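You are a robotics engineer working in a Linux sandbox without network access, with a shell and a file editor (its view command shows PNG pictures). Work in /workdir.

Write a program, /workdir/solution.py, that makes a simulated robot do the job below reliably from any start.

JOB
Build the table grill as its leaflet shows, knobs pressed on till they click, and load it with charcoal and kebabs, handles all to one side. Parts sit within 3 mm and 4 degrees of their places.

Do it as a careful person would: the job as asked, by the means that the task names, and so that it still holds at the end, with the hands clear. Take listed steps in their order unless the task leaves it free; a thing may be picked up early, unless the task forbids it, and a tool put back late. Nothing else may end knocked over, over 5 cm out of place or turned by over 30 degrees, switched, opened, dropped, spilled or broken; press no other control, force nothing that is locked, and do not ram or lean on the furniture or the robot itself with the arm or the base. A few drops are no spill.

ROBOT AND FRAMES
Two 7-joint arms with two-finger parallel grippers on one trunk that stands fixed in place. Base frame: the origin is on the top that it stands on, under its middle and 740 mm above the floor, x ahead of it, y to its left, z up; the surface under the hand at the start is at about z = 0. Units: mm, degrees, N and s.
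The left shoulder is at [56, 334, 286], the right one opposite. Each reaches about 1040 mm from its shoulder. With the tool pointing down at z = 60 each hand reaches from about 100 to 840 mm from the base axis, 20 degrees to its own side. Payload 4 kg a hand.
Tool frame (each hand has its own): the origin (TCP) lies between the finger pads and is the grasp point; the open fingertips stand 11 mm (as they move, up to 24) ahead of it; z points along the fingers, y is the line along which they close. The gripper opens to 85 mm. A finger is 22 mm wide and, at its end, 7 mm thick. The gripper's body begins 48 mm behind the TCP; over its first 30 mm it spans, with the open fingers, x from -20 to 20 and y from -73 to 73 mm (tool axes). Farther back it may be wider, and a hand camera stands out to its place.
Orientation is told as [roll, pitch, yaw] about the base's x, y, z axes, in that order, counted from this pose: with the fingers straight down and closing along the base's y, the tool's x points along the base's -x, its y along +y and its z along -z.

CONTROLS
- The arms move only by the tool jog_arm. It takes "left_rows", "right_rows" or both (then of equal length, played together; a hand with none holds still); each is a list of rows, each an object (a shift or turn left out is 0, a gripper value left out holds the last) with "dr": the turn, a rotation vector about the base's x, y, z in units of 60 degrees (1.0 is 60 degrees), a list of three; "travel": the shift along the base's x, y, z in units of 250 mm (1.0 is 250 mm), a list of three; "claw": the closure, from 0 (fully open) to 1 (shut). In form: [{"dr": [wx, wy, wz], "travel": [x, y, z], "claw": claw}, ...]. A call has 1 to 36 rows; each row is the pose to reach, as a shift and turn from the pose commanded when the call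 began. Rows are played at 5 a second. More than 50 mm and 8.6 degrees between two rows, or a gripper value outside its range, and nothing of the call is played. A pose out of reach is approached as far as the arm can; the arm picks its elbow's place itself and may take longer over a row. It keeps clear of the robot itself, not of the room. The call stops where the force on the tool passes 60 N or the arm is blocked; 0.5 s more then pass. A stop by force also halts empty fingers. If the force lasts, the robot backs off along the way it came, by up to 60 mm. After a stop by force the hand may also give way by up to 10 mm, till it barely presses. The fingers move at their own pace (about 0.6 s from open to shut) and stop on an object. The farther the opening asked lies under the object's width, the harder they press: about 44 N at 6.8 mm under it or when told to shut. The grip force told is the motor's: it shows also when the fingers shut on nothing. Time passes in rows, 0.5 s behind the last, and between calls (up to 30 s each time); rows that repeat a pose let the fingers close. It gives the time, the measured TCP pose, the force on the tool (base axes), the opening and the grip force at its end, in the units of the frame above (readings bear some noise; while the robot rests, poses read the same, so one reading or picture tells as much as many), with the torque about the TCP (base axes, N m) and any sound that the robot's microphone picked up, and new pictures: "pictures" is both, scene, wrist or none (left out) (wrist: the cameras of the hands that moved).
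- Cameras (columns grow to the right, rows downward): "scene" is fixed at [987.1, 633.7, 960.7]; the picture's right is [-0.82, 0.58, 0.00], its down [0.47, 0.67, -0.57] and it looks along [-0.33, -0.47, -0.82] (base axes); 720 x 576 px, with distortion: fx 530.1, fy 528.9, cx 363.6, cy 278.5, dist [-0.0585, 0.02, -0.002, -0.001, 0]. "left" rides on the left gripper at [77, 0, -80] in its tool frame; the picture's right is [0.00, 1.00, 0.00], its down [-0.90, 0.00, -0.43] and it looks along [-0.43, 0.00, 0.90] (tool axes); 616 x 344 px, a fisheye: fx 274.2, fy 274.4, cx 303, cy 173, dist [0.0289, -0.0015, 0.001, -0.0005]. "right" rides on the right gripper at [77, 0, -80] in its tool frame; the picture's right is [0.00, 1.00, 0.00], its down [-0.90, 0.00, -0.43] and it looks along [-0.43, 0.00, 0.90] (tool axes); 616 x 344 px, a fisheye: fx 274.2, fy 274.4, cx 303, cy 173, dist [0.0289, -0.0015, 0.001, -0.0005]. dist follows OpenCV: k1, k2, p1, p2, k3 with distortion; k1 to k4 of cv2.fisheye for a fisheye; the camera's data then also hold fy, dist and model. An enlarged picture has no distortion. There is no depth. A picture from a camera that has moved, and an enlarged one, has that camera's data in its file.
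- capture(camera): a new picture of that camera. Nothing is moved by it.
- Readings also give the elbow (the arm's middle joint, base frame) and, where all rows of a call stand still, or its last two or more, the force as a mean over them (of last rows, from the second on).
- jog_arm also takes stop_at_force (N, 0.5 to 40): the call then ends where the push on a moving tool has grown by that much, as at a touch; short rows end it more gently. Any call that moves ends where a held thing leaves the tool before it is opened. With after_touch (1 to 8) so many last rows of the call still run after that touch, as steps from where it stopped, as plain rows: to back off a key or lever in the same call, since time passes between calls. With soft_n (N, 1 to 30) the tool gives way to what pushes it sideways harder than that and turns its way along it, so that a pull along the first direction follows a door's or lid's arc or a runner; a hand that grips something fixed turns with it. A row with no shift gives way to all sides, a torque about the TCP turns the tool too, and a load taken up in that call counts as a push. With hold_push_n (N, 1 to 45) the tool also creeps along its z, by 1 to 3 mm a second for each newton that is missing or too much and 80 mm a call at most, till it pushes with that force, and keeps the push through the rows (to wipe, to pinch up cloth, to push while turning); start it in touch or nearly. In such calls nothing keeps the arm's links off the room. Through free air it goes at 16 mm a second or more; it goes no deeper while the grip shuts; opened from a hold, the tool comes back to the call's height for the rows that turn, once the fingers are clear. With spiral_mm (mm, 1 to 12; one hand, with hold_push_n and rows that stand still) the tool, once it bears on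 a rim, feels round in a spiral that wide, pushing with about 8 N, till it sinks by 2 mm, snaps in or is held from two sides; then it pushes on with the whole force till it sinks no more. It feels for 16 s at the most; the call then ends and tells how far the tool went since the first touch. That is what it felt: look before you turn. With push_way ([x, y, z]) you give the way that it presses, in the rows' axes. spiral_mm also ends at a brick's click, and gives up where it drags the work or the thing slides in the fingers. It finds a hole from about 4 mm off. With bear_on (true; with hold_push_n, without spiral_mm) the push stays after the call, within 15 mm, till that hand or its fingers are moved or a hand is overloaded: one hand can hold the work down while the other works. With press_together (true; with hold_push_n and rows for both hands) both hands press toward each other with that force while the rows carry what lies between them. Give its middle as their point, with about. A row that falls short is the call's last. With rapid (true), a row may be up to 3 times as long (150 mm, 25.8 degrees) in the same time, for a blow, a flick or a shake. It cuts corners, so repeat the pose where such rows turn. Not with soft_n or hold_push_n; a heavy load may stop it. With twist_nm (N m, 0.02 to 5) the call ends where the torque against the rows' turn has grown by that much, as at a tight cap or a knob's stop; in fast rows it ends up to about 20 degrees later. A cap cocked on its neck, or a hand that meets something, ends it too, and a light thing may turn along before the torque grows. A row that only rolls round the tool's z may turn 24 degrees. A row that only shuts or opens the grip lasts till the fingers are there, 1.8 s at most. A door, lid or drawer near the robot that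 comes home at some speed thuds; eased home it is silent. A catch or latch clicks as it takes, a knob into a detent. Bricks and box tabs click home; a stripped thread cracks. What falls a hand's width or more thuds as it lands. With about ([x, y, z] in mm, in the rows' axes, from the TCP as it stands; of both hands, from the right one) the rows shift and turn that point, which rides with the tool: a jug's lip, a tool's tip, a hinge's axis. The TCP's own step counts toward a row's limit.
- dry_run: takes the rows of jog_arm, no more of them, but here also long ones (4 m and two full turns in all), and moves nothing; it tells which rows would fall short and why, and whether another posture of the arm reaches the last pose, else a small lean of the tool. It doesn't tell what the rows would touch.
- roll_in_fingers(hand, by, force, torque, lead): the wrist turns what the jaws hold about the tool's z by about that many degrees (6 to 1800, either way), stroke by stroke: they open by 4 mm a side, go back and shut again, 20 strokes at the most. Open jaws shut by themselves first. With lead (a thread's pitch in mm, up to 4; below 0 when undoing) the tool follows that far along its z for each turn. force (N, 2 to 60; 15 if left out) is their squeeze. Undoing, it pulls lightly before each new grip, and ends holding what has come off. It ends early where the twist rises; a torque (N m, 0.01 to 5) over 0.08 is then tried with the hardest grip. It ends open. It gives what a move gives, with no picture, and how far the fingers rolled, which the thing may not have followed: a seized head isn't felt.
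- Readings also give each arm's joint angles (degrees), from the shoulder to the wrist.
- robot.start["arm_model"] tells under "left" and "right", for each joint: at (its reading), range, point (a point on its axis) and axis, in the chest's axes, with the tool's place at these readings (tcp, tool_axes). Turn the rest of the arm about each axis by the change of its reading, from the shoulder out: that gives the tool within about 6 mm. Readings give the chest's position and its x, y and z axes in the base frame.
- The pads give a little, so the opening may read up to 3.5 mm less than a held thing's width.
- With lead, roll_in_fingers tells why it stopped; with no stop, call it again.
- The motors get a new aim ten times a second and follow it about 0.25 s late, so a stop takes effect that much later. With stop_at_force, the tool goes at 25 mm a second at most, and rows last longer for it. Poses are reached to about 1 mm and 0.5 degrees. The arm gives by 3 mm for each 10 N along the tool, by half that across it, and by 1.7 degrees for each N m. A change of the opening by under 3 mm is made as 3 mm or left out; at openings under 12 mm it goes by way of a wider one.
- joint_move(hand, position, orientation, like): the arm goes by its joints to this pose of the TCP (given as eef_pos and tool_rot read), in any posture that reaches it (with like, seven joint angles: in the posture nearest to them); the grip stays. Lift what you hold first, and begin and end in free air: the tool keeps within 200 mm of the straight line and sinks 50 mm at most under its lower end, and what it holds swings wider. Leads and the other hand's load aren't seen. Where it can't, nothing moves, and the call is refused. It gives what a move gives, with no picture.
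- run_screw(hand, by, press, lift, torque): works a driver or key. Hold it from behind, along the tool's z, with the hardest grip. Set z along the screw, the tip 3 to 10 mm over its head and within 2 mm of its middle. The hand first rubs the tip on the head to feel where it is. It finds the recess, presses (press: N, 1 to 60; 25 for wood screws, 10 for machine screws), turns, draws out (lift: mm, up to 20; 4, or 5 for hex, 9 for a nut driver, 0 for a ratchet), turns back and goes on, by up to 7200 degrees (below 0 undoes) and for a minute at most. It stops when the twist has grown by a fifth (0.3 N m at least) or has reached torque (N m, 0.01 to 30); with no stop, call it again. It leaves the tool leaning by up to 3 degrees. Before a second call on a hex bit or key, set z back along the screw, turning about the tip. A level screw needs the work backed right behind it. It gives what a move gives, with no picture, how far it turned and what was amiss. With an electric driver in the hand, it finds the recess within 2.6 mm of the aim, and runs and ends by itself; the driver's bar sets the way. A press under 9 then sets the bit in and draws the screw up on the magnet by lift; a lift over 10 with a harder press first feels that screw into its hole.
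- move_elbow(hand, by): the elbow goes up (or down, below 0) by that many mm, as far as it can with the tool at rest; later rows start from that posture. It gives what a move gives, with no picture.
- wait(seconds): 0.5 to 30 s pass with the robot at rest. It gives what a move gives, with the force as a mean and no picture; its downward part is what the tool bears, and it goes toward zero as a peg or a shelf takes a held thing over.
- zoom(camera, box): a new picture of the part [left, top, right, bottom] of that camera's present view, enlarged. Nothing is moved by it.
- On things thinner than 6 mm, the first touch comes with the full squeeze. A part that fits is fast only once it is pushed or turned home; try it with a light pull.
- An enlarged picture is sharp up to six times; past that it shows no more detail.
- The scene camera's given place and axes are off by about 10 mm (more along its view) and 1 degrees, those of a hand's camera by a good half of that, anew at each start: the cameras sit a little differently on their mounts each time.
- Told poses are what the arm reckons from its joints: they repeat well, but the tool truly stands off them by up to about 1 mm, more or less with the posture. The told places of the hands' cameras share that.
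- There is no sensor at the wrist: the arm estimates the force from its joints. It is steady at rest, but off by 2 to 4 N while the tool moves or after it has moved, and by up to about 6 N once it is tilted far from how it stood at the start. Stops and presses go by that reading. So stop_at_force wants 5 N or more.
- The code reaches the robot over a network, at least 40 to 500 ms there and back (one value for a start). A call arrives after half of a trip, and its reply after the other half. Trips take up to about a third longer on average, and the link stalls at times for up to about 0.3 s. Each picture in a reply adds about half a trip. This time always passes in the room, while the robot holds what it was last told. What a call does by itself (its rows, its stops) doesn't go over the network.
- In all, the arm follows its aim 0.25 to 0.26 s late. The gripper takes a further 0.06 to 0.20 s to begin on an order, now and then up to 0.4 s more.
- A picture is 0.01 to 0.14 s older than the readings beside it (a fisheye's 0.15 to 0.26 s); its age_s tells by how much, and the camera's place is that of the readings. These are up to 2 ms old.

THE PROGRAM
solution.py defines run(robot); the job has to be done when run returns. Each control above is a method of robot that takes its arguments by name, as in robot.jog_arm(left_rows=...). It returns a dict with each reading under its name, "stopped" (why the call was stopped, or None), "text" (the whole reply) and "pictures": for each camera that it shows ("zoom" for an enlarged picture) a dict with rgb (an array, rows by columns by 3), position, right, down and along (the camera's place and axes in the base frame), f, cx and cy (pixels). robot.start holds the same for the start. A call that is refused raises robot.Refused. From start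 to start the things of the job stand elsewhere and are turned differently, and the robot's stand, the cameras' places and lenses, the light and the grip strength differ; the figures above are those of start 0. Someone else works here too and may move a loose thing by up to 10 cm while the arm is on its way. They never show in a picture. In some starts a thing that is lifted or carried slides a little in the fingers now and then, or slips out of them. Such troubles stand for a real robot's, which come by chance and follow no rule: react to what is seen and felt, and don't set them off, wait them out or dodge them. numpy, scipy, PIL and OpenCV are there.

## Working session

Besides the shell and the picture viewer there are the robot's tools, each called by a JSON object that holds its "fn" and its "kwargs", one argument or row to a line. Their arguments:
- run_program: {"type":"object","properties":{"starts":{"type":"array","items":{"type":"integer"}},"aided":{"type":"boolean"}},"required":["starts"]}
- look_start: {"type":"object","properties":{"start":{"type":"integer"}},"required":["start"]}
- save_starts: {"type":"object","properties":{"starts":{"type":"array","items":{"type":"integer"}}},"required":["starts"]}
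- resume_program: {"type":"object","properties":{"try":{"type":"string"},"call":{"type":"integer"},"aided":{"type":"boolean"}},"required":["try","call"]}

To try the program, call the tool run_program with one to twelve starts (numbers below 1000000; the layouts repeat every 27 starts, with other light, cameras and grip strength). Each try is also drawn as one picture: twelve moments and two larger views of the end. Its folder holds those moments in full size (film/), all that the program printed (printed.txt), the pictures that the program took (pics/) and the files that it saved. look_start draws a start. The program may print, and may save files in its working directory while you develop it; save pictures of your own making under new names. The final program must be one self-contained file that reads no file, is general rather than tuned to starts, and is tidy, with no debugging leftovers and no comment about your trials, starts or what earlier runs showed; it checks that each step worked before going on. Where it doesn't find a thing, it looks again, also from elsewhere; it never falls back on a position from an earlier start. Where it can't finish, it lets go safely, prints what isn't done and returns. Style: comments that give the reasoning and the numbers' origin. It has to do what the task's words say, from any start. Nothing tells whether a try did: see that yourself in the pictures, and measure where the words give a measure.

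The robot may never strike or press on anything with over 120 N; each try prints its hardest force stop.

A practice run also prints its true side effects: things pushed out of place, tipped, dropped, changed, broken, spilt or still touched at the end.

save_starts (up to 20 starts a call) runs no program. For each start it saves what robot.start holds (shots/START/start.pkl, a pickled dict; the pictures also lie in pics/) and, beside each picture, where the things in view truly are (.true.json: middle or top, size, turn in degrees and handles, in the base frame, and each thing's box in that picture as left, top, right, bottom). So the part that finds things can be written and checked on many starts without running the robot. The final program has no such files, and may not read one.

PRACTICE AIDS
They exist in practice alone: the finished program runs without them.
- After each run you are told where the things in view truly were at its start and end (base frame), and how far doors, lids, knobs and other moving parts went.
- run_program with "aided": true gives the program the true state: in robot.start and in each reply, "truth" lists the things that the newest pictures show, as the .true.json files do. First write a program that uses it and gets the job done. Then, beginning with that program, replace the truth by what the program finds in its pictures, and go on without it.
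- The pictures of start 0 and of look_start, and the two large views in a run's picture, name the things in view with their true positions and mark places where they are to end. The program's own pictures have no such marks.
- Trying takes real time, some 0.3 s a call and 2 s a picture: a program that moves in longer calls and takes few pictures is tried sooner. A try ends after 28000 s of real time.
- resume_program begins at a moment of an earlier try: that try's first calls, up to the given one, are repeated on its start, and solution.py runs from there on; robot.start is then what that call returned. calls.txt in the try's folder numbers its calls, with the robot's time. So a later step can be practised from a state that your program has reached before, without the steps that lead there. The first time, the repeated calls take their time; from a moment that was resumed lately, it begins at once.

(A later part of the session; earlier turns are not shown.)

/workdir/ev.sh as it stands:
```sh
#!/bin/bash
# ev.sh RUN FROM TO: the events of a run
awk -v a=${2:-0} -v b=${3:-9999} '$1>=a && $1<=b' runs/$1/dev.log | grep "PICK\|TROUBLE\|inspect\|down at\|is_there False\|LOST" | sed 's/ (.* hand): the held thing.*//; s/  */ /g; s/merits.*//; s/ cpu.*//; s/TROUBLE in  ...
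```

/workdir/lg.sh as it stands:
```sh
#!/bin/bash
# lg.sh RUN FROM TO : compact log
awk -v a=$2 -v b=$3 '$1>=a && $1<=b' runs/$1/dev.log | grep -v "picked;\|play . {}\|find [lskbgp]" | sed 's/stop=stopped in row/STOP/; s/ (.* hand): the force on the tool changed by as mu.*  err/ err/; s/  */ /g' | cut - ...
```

View /workdir/view/v.png

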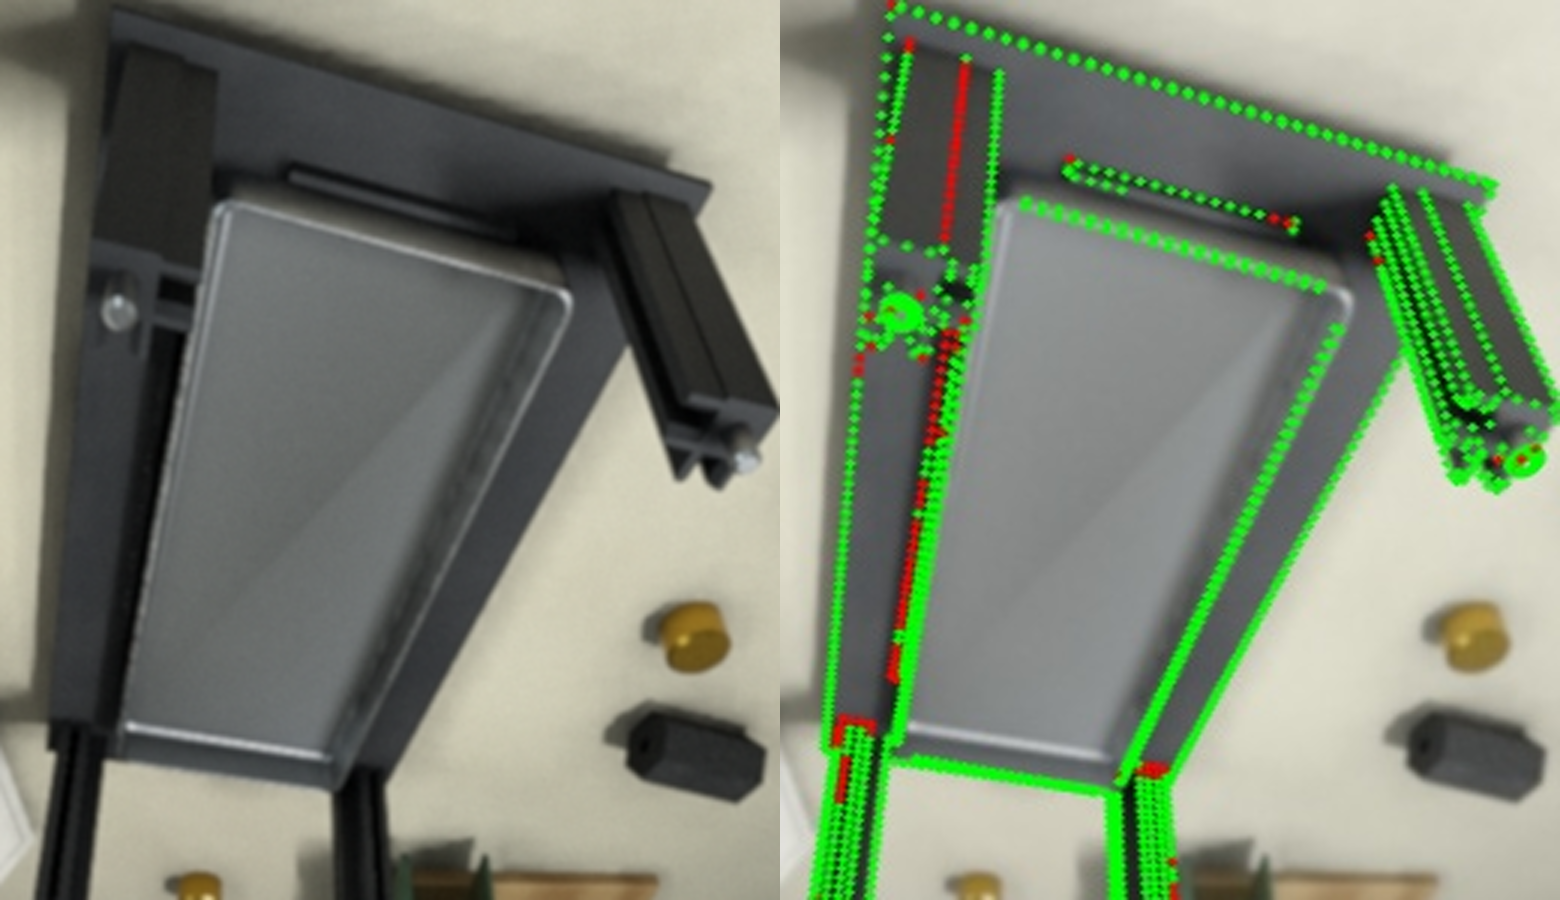

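```bash
cd /workdir && cat > last.py <<'E'
# last.py RUN[:call]... : the last wide scene zoom of each run, tiled
import sys,pickle,cv2,numpy as np
out=[]
for a in sys.argv[1:]:
    run,_,upto=a.partition(':');best=None
    with open(f'runs/{run}/trace.pkl','rb') as h:
        for n in range(int(upto or 99999)+1):
            try: name,kw,r=pickle.load(h)
            except Exception: break
            if name=='zoom' and kw['camera']=='scene' and kw['box'][2]-kw['box'][0]>400: best=r['pictures']['zoom']['rgb']
    im=cv2.imdecode(best,1)[:,:,::-1];h,w=im.shape[:2];im=(255*(im/np.percentile(im,99)).clip(0,1)**.8).astype(np.uint8)
    out.append(cv2.resize(im[int(h*.12):int(h*.92),int(w*.08):int(w*.85)],(600,560)))
out+=[0*out[0]]*(len(out)%2 if len(out)>1 else 0)
cv2.imwrite('view/v.png',np.vstack([np.hstack(out[i:i+2]) for i in range(0,len(out),2)]))
E
python last.py 029_start55 029_start57 029_start59 029_start60; ./ev.sh 029_start60 60 300;  ./ev.sh 029_start58 50 440
```

```text
 89 inspect True pan [703.7 -224.7 0.0 | 102.3 0.0] -> [702.5 -223.4 4.9 | 102.6 7.0] 0.99/144 0.94/144 0.88/140 tone 0.87 
 89 PICK pan right [702.5 -223.4 4.9 | 102.6 7.0] lean 9 / 6 w 1.6
103 PICK grate left [457.7 439.0 0.0 | -91.7 0.0] lean 0 / 0 w 3
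113 T:drive the left arm was stopped in row 9: INJECTED drop 1.00/87 1.00
143 inspect True grate [470.7 389.5 0.0 | 47.6 0.0] -> [470.7 390.2 1.3 | 47.8 0.1] 0.79/144 0.99/144 0.51/144 tone 0.82 
143 PICK grate left [470.7 390.2 1.3 | 47.8 0.1] lean 6 / 6 w 3
157 PICK long wall right [493.3 -249.8 10.0 | 82.5 0.0] lean 18 / 18 w 3
172 PICK long wall right [535.2 -255.4 10.0 | 82.5 0.0] lean 0 / 0 w 3
174 T:locate a long wall isn't where it was 0.43/201 0.45
212 inspect True long wall [526.2 -255.0 10.0 | 82.8 0.0] -> [534.7 -255.7 10.1 | 82.7 5.8] 0.87/240 0.89/244 0.95/237 tone 0.98 
212 PICK long wall right [534.7 -255.7 10.1 | -97.3 5.8] lean 6 / 0 w 3
226 PICK short wall right [618.5 -266.3 10.0 | -97.4 0.0] lean 24 / 24 w 3
231 T:pick a short wall has moved from between the fingers 0.66/113 0.80
268 inspect True short wall [607.8 -266.1 10.0 | 83.6 0.0] -> [615.8 -266.8 11.5 | 82.6 5.6] 0.89/142 1.00/142 0.81/142 tone 0.60 
268 PICK short wall right [577.2 -261.0 10.0 | 82.3 0.0] lean 24 / 24 w 3
272 T:locate a short wall isn't where it was 0.43/121 0.20
 52 PICK pan right [758.5 -193.0 0.0 | 97.6 0.0] lean 0 / 0 w 1.6
 59 T:drive the right arm was stopped in row 9: INJECTED drop 0.92/76 1.00
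 81 is_there False briquette [713.0 -13.4 0.0 | 18.2 0.0] 0.14 0.12 tone 1.00
 93 inspect True pan [703.9 -70.8 0.0 | 80.9 0.0] -> [700.7 -78.7 3.5 | 79.3 8.8] 0.60/144 0.88/144 1.00/144 tone 0.98 
105 inspect False briquette [454.1 510.6 0.0 | -7.1 0.0] -> [461.8 497.3 0.3 | -4.9 8.0] 0.47/60 0.47/64 0.79/76 tone 0.85 
114 inspect True briquette [437.3 317.7 0.0 | 174.9 0.0] -> [437.9 324.1 -4.6 | 175.8 10.4] 0.58/48 0.52/71 0.86/69 tone 0.92 
125 inspect False briquette [213.2 631.1 70.0 | -5.4 0.0] -> [215.8 636.1 61.9 | -1.2 4.1] 0.44/102 0.47/102 0.45/102 tone 0.94 
125 PICK pan right [700.7 -78.7 3.5 | -100.7 8.8] lean 27 / 18 w 1.6
131 T:locate a pan isn't where it was 0.47/98 0.65
163 inspect True pan [703.9 -74.4 0.0 | 79.9 0.0] -> [700.8 -78.5 3.8 | 79.3 8.6] 0.58/144 0.83/144 1.00/144 tone 0.97 
175 inspect True briquette [438.0 327.4 0.0 | -4.7 0.0] -> [458.1 333.3 -6.8 | -4.7 10.8] 0.77/48 0.77/48 0.79/48 tone 0.43 
185 inspect False briquette [455.8 512.0 0.0 | -5.3 0.0] -> [454.1 525.2 -0.1 | -4.1 18.2] 0.61/90 0.66/82 0.69/48 tone 0.93 
194 inspect True briquette [475.1 324.8 0.0 | -4.5 0.0] -> [477.8 335.0 -1.7 | -4.5 4.1] 0.60/77 0.61/54 0.94/64 tone 0.80 
194 PICK pan right [700.8 -78.5 3.8 | 79.3 8.6] lean 26 / 18 w 1.6
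200 T:locate a pan isn't where it was 0.66/91 0.28
234 inspect True pan [697.3 -73.9 0.0 | 82.7 0.0] -> [700.6 -72.7 13.9 | 82.8 17.8] 0.97/136 0.92/144 0.90/144 tone 0.99 
234 PICK pan right [700.6 -72.7 13.9 | -97.2 17.8] lean 19 / 6 w 1.6
248 PICK grate left [463.8 415.5 0.0 | -94.6 0.0] lean 0 / 0 w 3
256 T:drive the left arm was stopped in row 9: INJECTED drop 0.99/77 1.00
277 is_there False kebab [655.7 395.9 4.0 | -2.2 0.0] 0.12 0.25 tone 0.85
287 inspect False grate [546.2 80.1 31.8 | 84.3 0.1] -> [549.5 75.4 12.5 | 84.2 2.3] 1.00/144 0.62/130 0.79/133 tone 0.24 
296 inspect True grate [479.7 367.8 0.0 | 45.8 0.0] -> [479.0 367.4 3.8 | 45.3 6.0] 0.99/144 0.99/164 1.00/144 tone 1.00 
306 inspect True kebab [615.6 478.9 24.0 | 94.2 0.0] -> [619.6 480.8 34.9 | 90.4 9.7] 0.99/178 0.99/169 0.99/177 tone 0.85 
306 PICK grate left [479.0 367.4 3.8 | 45.3 6.0] lean 9 / 6 w 3
320 PICK long wall right [511.9 -290.1 10.0 | 124.6 0.0] lean 12 / 12 w 3
338 PICK long wall right [545.9 -265.7 10.0 | 124.7 0.0] lean 0 / 0 w 3
352 PICK short wall right [614.8 -217.7 10.0 | 125.6 0.0] lean 30 / 30 w 3
367 PICK short wall right [580.8 -241.2 10.0 | 125.2 0.0] lean 0 / 0 w 3
373 T:drive the right arm was stopped in row 5
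395 is_there False briquette [477.8 335.0 -1.7 | -4.5 4.1] 0.00 0.01 tone 0.85
404 inspect True short wall [571.0 -241.6 10.0 | 123.1 0.0] -> [577.2 -235.6 10.5 | 124.0 5.6] 0.77/142 0.96/142 0.99/142 tone 0.74 
414 inspect True briquette [780.5 13.2 0.0 | 39.5 0.0] -> [780.9 13.3 1.0 | 38.4 0.4] 0.86/101 0.86/102 0.92/92 tone 1.00 
414 PICK short wall right [577.2 -235.6 10.5 | -56.0 5.6] lean 6 / 0 w 3
429 PICK knob left [398.3 183.6 0.0 | 120.0 0.0] lean 6 / 6 w 25
```

View /workdir/view/v.png

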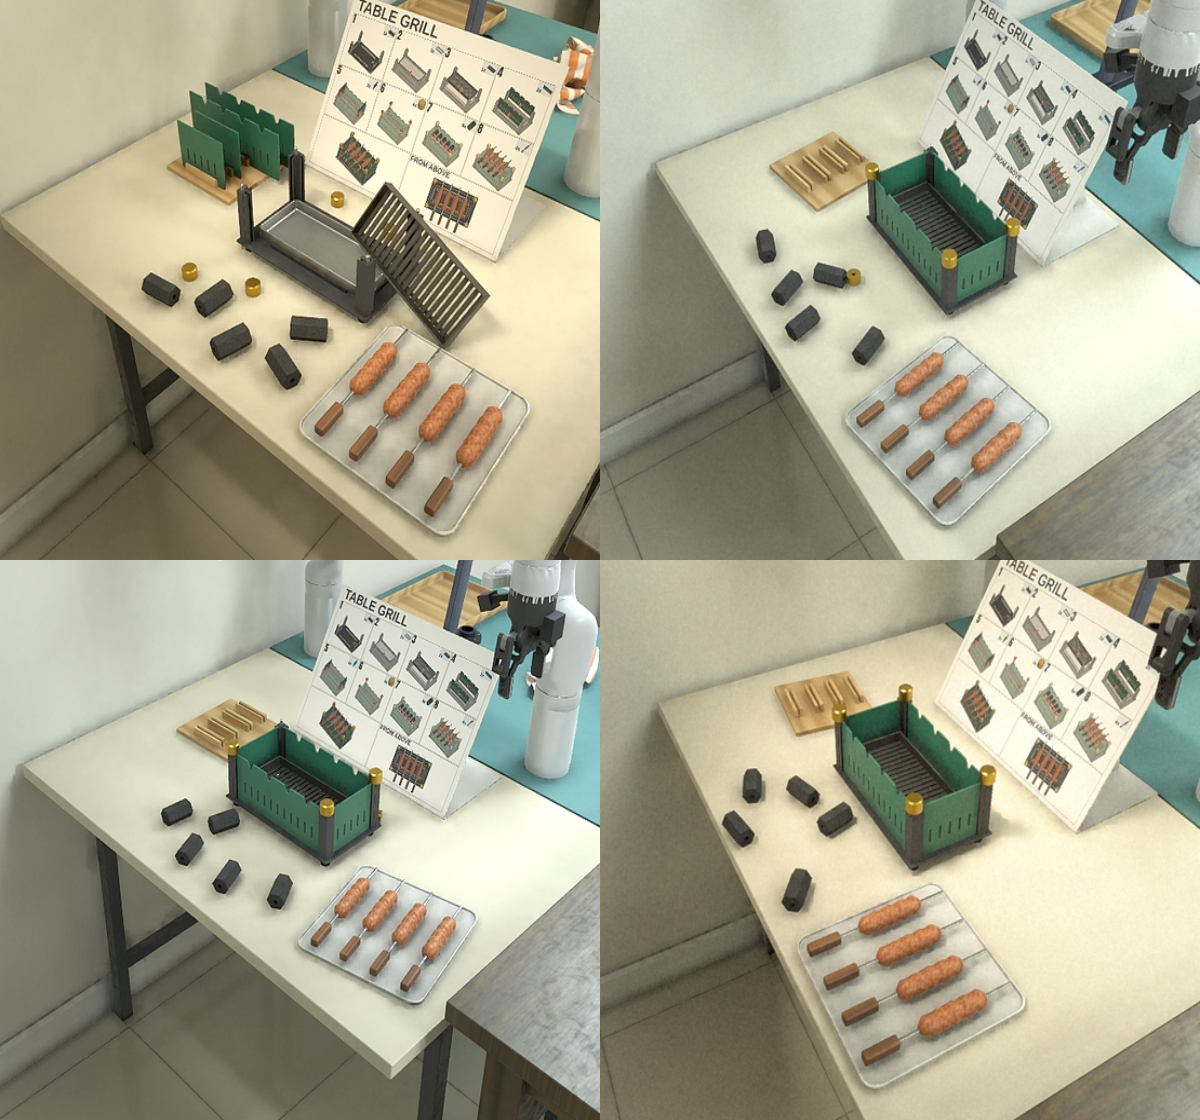

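```bash
cd /workdir && grep -n "TROUBLE in seat\|out of reach" runs/029_start5[67]/dev.log | cut -c1-130; ./lg.sh 029_start56 88 135 175 | grep -v "suggest\|locate" | head -24; echo; a=$(grep "TROUBLE in seat a short" runs/029_start56/dev.log | head -1 | awk '{print $1}'); ./lg.sh 029_start56 $((a-48)) $((a-20)) 175 | grep -v "suggest\|locate" | head -22
```

```text
runs/029_start56/dev.log:54:131 TROUBLE in seat a pan doesn't go into its place 1.00/97 0.97/189 1.00/76 0.96/456 0.94
runs/029_start56/dev.log:188:369 TROUBLE in seat a short wall doesn't go into its place 1.00/99 0.85/219 0.87/70 0.93/384 0.90
runs/029_start56/dev.log:226:446 TROUBLE in seat a short wall doesn't go into its place 0.98/133 0.87/271 0.74/57 0.92/356 0.88
runs/029_start57/dev.log:51:143    play l {} stop=out of reach  err [14.4 -0.4 0.3] F [-1.8 -0.3 1.1] M [-0.1 -2.1 2.3] gap 85.1 G
runs/029_start57/dev.log:52:143 TROUBLE in drive the left arm was out of reach 0.12/98 0.69/134 0.51/108 0.77/144 0.57
 89 inspect True pan [694.7 -113.2 0.0 | 101.1 0.0] -> [694.1 -113.4 -0.4 | 101.1 0.6] 0.97/134 0.79/144 0.95/128 tone 1.00 merits [706, 342, 406] cpu 45
 89 PICK pan left [694.1 -113.4 -0.4 | -78.9 0.6] lean 30 / 30 w 1.6 cpu 46
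 93 play l [9.0] err [0.5 0.2 -0.5] F [0.8 0.6 -0.1] M [-0.9 1.9 -0.4] gap 22.6 G 0
 95 to [0.0 0.0 18.0 | 180.0 0.0]
 96 ~ steel ash pan [525.0 91.0 143.0 -83.0 0.0]
 98 measure in hand [1.5 -0.3 -1.6 0.7 -0.2 0.3] F [-1.4 0.3 -3.4] frame [0.7 -0.1 0.3 -0.0] 0.97/97 0.91/187 0.99/77 0.96/460 
 99 ~ steel ash pan [525.0 93.0 137.0 -84.0 0.0]
100 ~ steel ash pan [525.0 92.0 31.0 -83.0 0.0]
100 play l [9.0] STOP 35 err [0.7 0.4 4.0] F [-0.5 -0.2 0.5] M [0.6 -0.5 -0.5] gap 3.0 G 38
101 play l [9.0] err [0.7 0.4 4.0] F [-0.6 0.1 5.8] M [1.2 -0.5 -0.8] gap 3.0 G 38
104 measure in hand [0.6 -0.3 -0.3 0.4 -0.0 0.2] F [-1.4 0.0 -3.3] frame [-0.2 -0.1 -0.3 -0.0] 0.97/97 0.97/207 1.00/76 0.96/457 
106 play l [9.0] STOP 35 err [0.4 0.6 5.2] F [-0.5 2.7 -0.5] M [-4.4 2.2 0.5] gap 3.0 G 38
107 play l [9.0] STOP 4 err [0.7 0.6 5.2] F [-0.1 2.8 -1.8] M [-4.3 1.2 0.1] gap 3.0 G 38
110 measure in hand [-0.1 0.1 -0.2 -0.2 0.3 0.1] F [-0.2 -0.2 -3.0] frame [0.3 0.2 -0.0 -0.0] 1.00/97 0.97/188 0.99/76 0.95/451 
112 play l [9.0] STOP 35 err [0.1 -0.2 5.4] F [-1.5 1.2 0.4] M [0.4 -1.5 0.2] gap 3.0 G 38
113 play l [9.0] STOP 4 err [0.1 -0.1 5.4] F [-1.4 0.7 0.6] M [0.6 -1.5 0.1] gap 3.0 G 39
116 measure in hand [-0.2 -0.3 0.0 0.2 0.1 -0.0] F [0.2 1.8 -2.9] frame [0.1 -0.4 0.1 0.0] 0.97/97 0.98/208 1.00/76 0.96/456 
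118 play l [9.0] err [0.8 -0.6 4.9] F [-1.4 1.9 5.2] M [0.3 0.5 -1.5] gap 3.0 G 39
119 play l [9.0] err [0.8 -0.6 4.9] F [-1.5 1.9 5.2] M [0.4 0.4 -1.6] gap 3.0 G 39
122 measure in hand [-0.3 0.3 -0.1 0.0 -0.1 0.1] F [-0.3 1.3 -0.9] frame [-0.0 0.5 -0.2 -0.0] 0.94/97 0.98/212 1.00/77 0.95/456 
124 play l [9.0] STOP 35 err [0.6 0.3 5.0] F [-0.5 0.0 0.1] M [0.7 -1.6 0.7] gap 3.0 G 38
125 play l [9.0] err [0.8 0.4 5.0] F [-1.1 1.1 5.9] M [0.0 -2.2 -0.6] gap 3.0 G 38
128 measure in hand [-0.0 0.3 -0.1 0.2 0.3 0.1] F [-0.4 1.3 -3.1] frame [0.0 0.3 -0.2 0.1] 1.00/97 0.97/189 1.00/76 0.96/456 
130 play l [9.0] STOP 35 err [0.3 0.4 5.6] F [1.3 0.7 -0.4] M [0.9 1.9 -0.7] gap 3.0 G 39

322 swing right [327.9 -94.1 508.9] -> [362.1 -167.1 529.2] fault 89 -> 0
326 inspect True short wall [631.7 -258.0 10.0 | 96.2 0.0] -> [640.9 -256.0 10.7 | 96.7 6.2] 0.80/142 0.96/142 0.79/142 tone 0.88 merits [507, -29, 507] cpu 95
326 PICK short wall right [640.9 -256.0 10.7 | -83.3 6.2] lean 6 / 0 w 3 cpu 95
328 swing right [276.0 -246.9 637.0] -> [282.9 -215.9 624.1] fault 40 -> 0
331 play r [9.0] err [-1.0 0.2 -0.4] F [-0.8 -0.1 0.0] M [-0.1 -1.9 0.3] gap 21.8 G 0
333 to [-125.0 0.0 18.0 | 90.0 0.0]
334 ~ short grill wall [539.0 -32.0 177.0 7.0 0.0]
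336 measure in hand [2.6 -0.5 -1.9 0.1 -1.2 -0.1] F [-0.2 -0.6 -0.2] frame [0.5 0.3 -0.4 0.0] 1.00/110 0.87/223 0.85/67 0.92/365 
337 ~ short grill wall [537.0 -32.0 170.0 6.0 2.0]
338 ~ short grill wall [539.0 -31.0 64.0 6.0 1.0]
338 play r [9.0] err [0.9 0.4 4.1] F [0.9 -1.1 6.0] M [-0.3 1.4 -0.1] gap 3.0 G 38
339 play r [9.0] err [0.9 0.4 4.1] F [0.8 -1.0 5.9] M [-0.4 1.5 -0.2] gap 3.0 G 38
342 measure in hand [0.0 0.1 -2.0 -0.0 0.0 0.1] F [0.6 -0.4 -1.0] frame [-0.3 0.5 -0.4 -0.0] 1.00/113 0.86/240 0.86/70 0.91/369 
344 play r [9.0] STOP 35 err [0.1 0.0 5.8] F [0.2 -0.6 0.4] M [-0.7 0.2 0.6] gap 3.0 G 38
345 play r [9.0] err [0.9 0.1 5.5] F [0.4 -1.1 8.0] M [-1.2 4.7 0.7] gap 3.0 G 38
346 ~ short grill wall [537.0 -32.0 173.0 7.0 0.0]
348 measure in hand [0.1 -0.1 -0.6 0.1 -0.8 0.1] F [0.6 0.8 -1.3] frame [0.2 0.1 -0.2 -0.0] 1.00/101 0.86/231 0.86/70 0.92/366 
349 ~ short grill wall [536.0 -32.0 167.0 6.0 1.0]
```

```bash
cd /workdir && cat > tt.py <<'E'
# tt.py RUN name from to : truth of a thing, call by call
import sys,pickle,numpy as np
run,name,a,b=sys.argv[1],sys.argv[2],int(sys.argv[3]),int(sys.argv[4]);last=None
with open(f'runs/{run}/trace.pkl','rb') as h:
    for n in range(b+1):
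        nm,kw,r=pickle.load(h)
        if n>=a:
            t=[(*map(int,t['centre']),int(t['yaw'] or 0),t.get('tilt')) for t in r.get('truth',[]) if name in t['name']]
            side='left' if 'left_rows' in kw else 'right' if 'right_rows' in kw else None
            if t!=last or 'stop_at_force' in kw: print(n,nm[:4],t,side and (r[side+'_eef_pos'],r[side+'_tool_rot']) or '')
            last=t
E
python tt.py 029_start56 pan 60 180 | cut -c1-130; ./lg.sh 029_start56 132 180 150 | grep "PICK\|measure\|play"
```

```text
60 jog_ [(694, -113, 10, -79, 0)] ([389.7, -269.6, 350.3], [0.2, 0.2, -89.7])
93 jog_ [(694, -113, 10, -79, 0)] ([738.0, -92.4, 30.7], [0.6, 30.0, 101.7])
95 jog_ [(695, -113, 10, -79, 0)] ([738.1, -92.4, 30.7], [0.5, 30.0, 101.6])
96 jog_ [(525, 91, 143, -83, 0)] ([569.8, 108.3, 164.0], [0.1, 29.9, 97.1])
99 jog_ [(525, 93, 137, -84, 0)] ([569.6, 109.7, 156.8], [1.0, 30.3, 96.9])
100 jog_ [(525, 92, 31, -83, 0)] ([569.8, 109.7, 51.2], [0.7, 30.3, 97.0])
101 jog_ [(525, 92, 31, -83, 0)] ([569.8, 109.7, 51.2], [0.5, 30.3, 96.9])
102 jog_ [(524, 92, 142, -83, 0)] ([569.0, 109.2, 162.2], [0.9, 30.1, 97.0])
105 jog_ [(524, 91, 136, -83, 0)] ([569.3, 108.3, 156.1], [1.3, 30.1, 97.2])
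106 jog_ [(525, 91, 31, -83, 1)] ([569.4, 108.9, 51.5], [1.0, 30.8, 97.1])
107 jog_ [(525, 91, 32, -83, 1)] ([569.7, 108.9, 51.5], [1.4, 30.7, 97.4])
108 jog_ [(524, 93, 142, -83, 1)] ([569.2, 110.0, 161.2], [1.9, 30.3, 97.5])
111 jog_ [(524, 94, 136, -83, 0)] ([568.6, 110.4, 156.0], [1.0, 29.8, 97.1])
112 jog_ [(524, 93, 31, -83, 0)] ([568.7, 110.3, 51.6], [1.0, 29.8, 97.1])
113 jog_ [(524, 93, 31, -83, 0)] ([568.7, 110.4, 51.6], [1.0, 29.8, 97.1])
114 jog_ [(524, 93, 141, -83, 0)] ([568.5, 110.0, 160.9], [1.1, 29.8, 97.1])
117 jog_ [(524, 92, 136, -83, 0)] ([569.3, 109.6, 156.0], [1.1, 29.8, 97.1])
118 jog_ [(525, 92, 31, -83, 0)] ([569.5, 108.7, 51.4], [0.8, 29.9, 97.0])
119 jog_ [(525, 92, 31, -83, 0)] ([569.5, 108.7, 51.4], [0.8, 29.9, 97.0])
120 jog_ [(524, 92, 141, -83, 1)] ([569.0, 108.7, 161.5], [1.1, 30.2, 97.2])
123 jog_ [(523, 92, 136, -83, 1)] ([567.7, 109.0, 156.2], [1.1, 30.2, 97.2])
124 jog_ [(523, 92, 31, -83, 1)] ([568.2, 109.2, 51.4], [0.6, 30.3, 97.0])
125 jog_ [(523, 92, 31, -83, 1)] ([568.4, 109.3, 51.4], [1.2, 30.3, 97.2])
126 jog_ [(523, 92, 141, -83, 1)] ([568.6, 108.8, 161.3], [1.5, 30.2, 97.3])
129 jog_ [(524, 92, 136, -83, 1)] ([569.0, 108.8, 155.9], [1.8, 29.7, 97.5])
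130 jog_ [(525, 92, 32, -83, 1)] ([569.9, 109.5, 51.6], [1.8, 29.7, 97.6])
131 jog_ [(525, 92, 32, -83, 1)] ([569.7, 109.8, 51.6], [1.7, 30.1, 97.5])
132 jog_ [(693, -113, 68, -79, 1)] ([736.3, -92.3, 87.9], [2.1, 30.2, 102.3])
133 jog_ [(694, -114, 11, -79, 1)] ([737.5, -93.2, 30.7], [1.8, 29.7, 102.0])
134 jog_ [(694, -114, 10, -79, 0)] ([737.4, -93.2, 30.5], [1.6, 29.7, 101.9])
169 jog_ [(694, -114, 10, -79, 0)] ([636.8, -66.9, 32.9], [-0.6, 5.6, -78.9])
171 jog_ [(693, -114, 10, -79, 0)] ([636.8, -66.8, 33.1], [-0.4, 5.6, -78.8])
172 jog_ [(522, 95, 141, -83, 1)] ([469.7, 145.4, 164.5], [0.0, 6.2, -83.0])
173 zoom [(523, 95, 141, -83, 1)] 
175 jog_ [(524, 92, 137, -83, 0)] ([470.7, 143.2, 160.6], [0.2, 5.7, -83.5])
176 jog_ [(524, 93, 28, -83, 0)] ([471.0, 144.3, 51.1], [0.6, 5.4, -83.4])
133 play l [9.0] err [0.4 -0.6 3.3] F [1.8 1.0 2.9] M [2.6 3.0 -2.9] gap 3.3 G 38
166 PICK pan right [693.8 -113.9 0.0 | 101.2 0.6] lean 6 / 6 w 1.6 cpu 60
169 play r [9.0] err [-0.4 -0.2 0.5] F [0.6 0.1 1.2] M [-3.0 1.7 0.5] gap 21.5 G 0
174 measure in hand [0.9 -0.2 -0.5 0.3 0.4 -0.0] F [-0.2 -0.6 -1.8] frame [-0.8 -0.3 1.4 -0.0] 0.95/82 0.96/312 0.95/133 0.97/525 
176 play r [9.0] err [0.0 0.9 1.1] F [0.3 -0.6 -1.1] M [1.9 0.8 2.0] gap 3.0 G 38
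180 measure SEATED [0.5 -0.2 -0.3 -0.3 -0.3 -0.3] TRUE [1.0 -0.1 0.0] (meas [0.4 -0.1 -0.3]) tilt 0 frame [0.0 1.0 -0.6 0.0] 0.98/107 0.92/377 0.98/13
180 PICK grate left [433.3 404.6 0.0 | -93.3 0.0] lean 0 / 0 w 3 cpu 64
```

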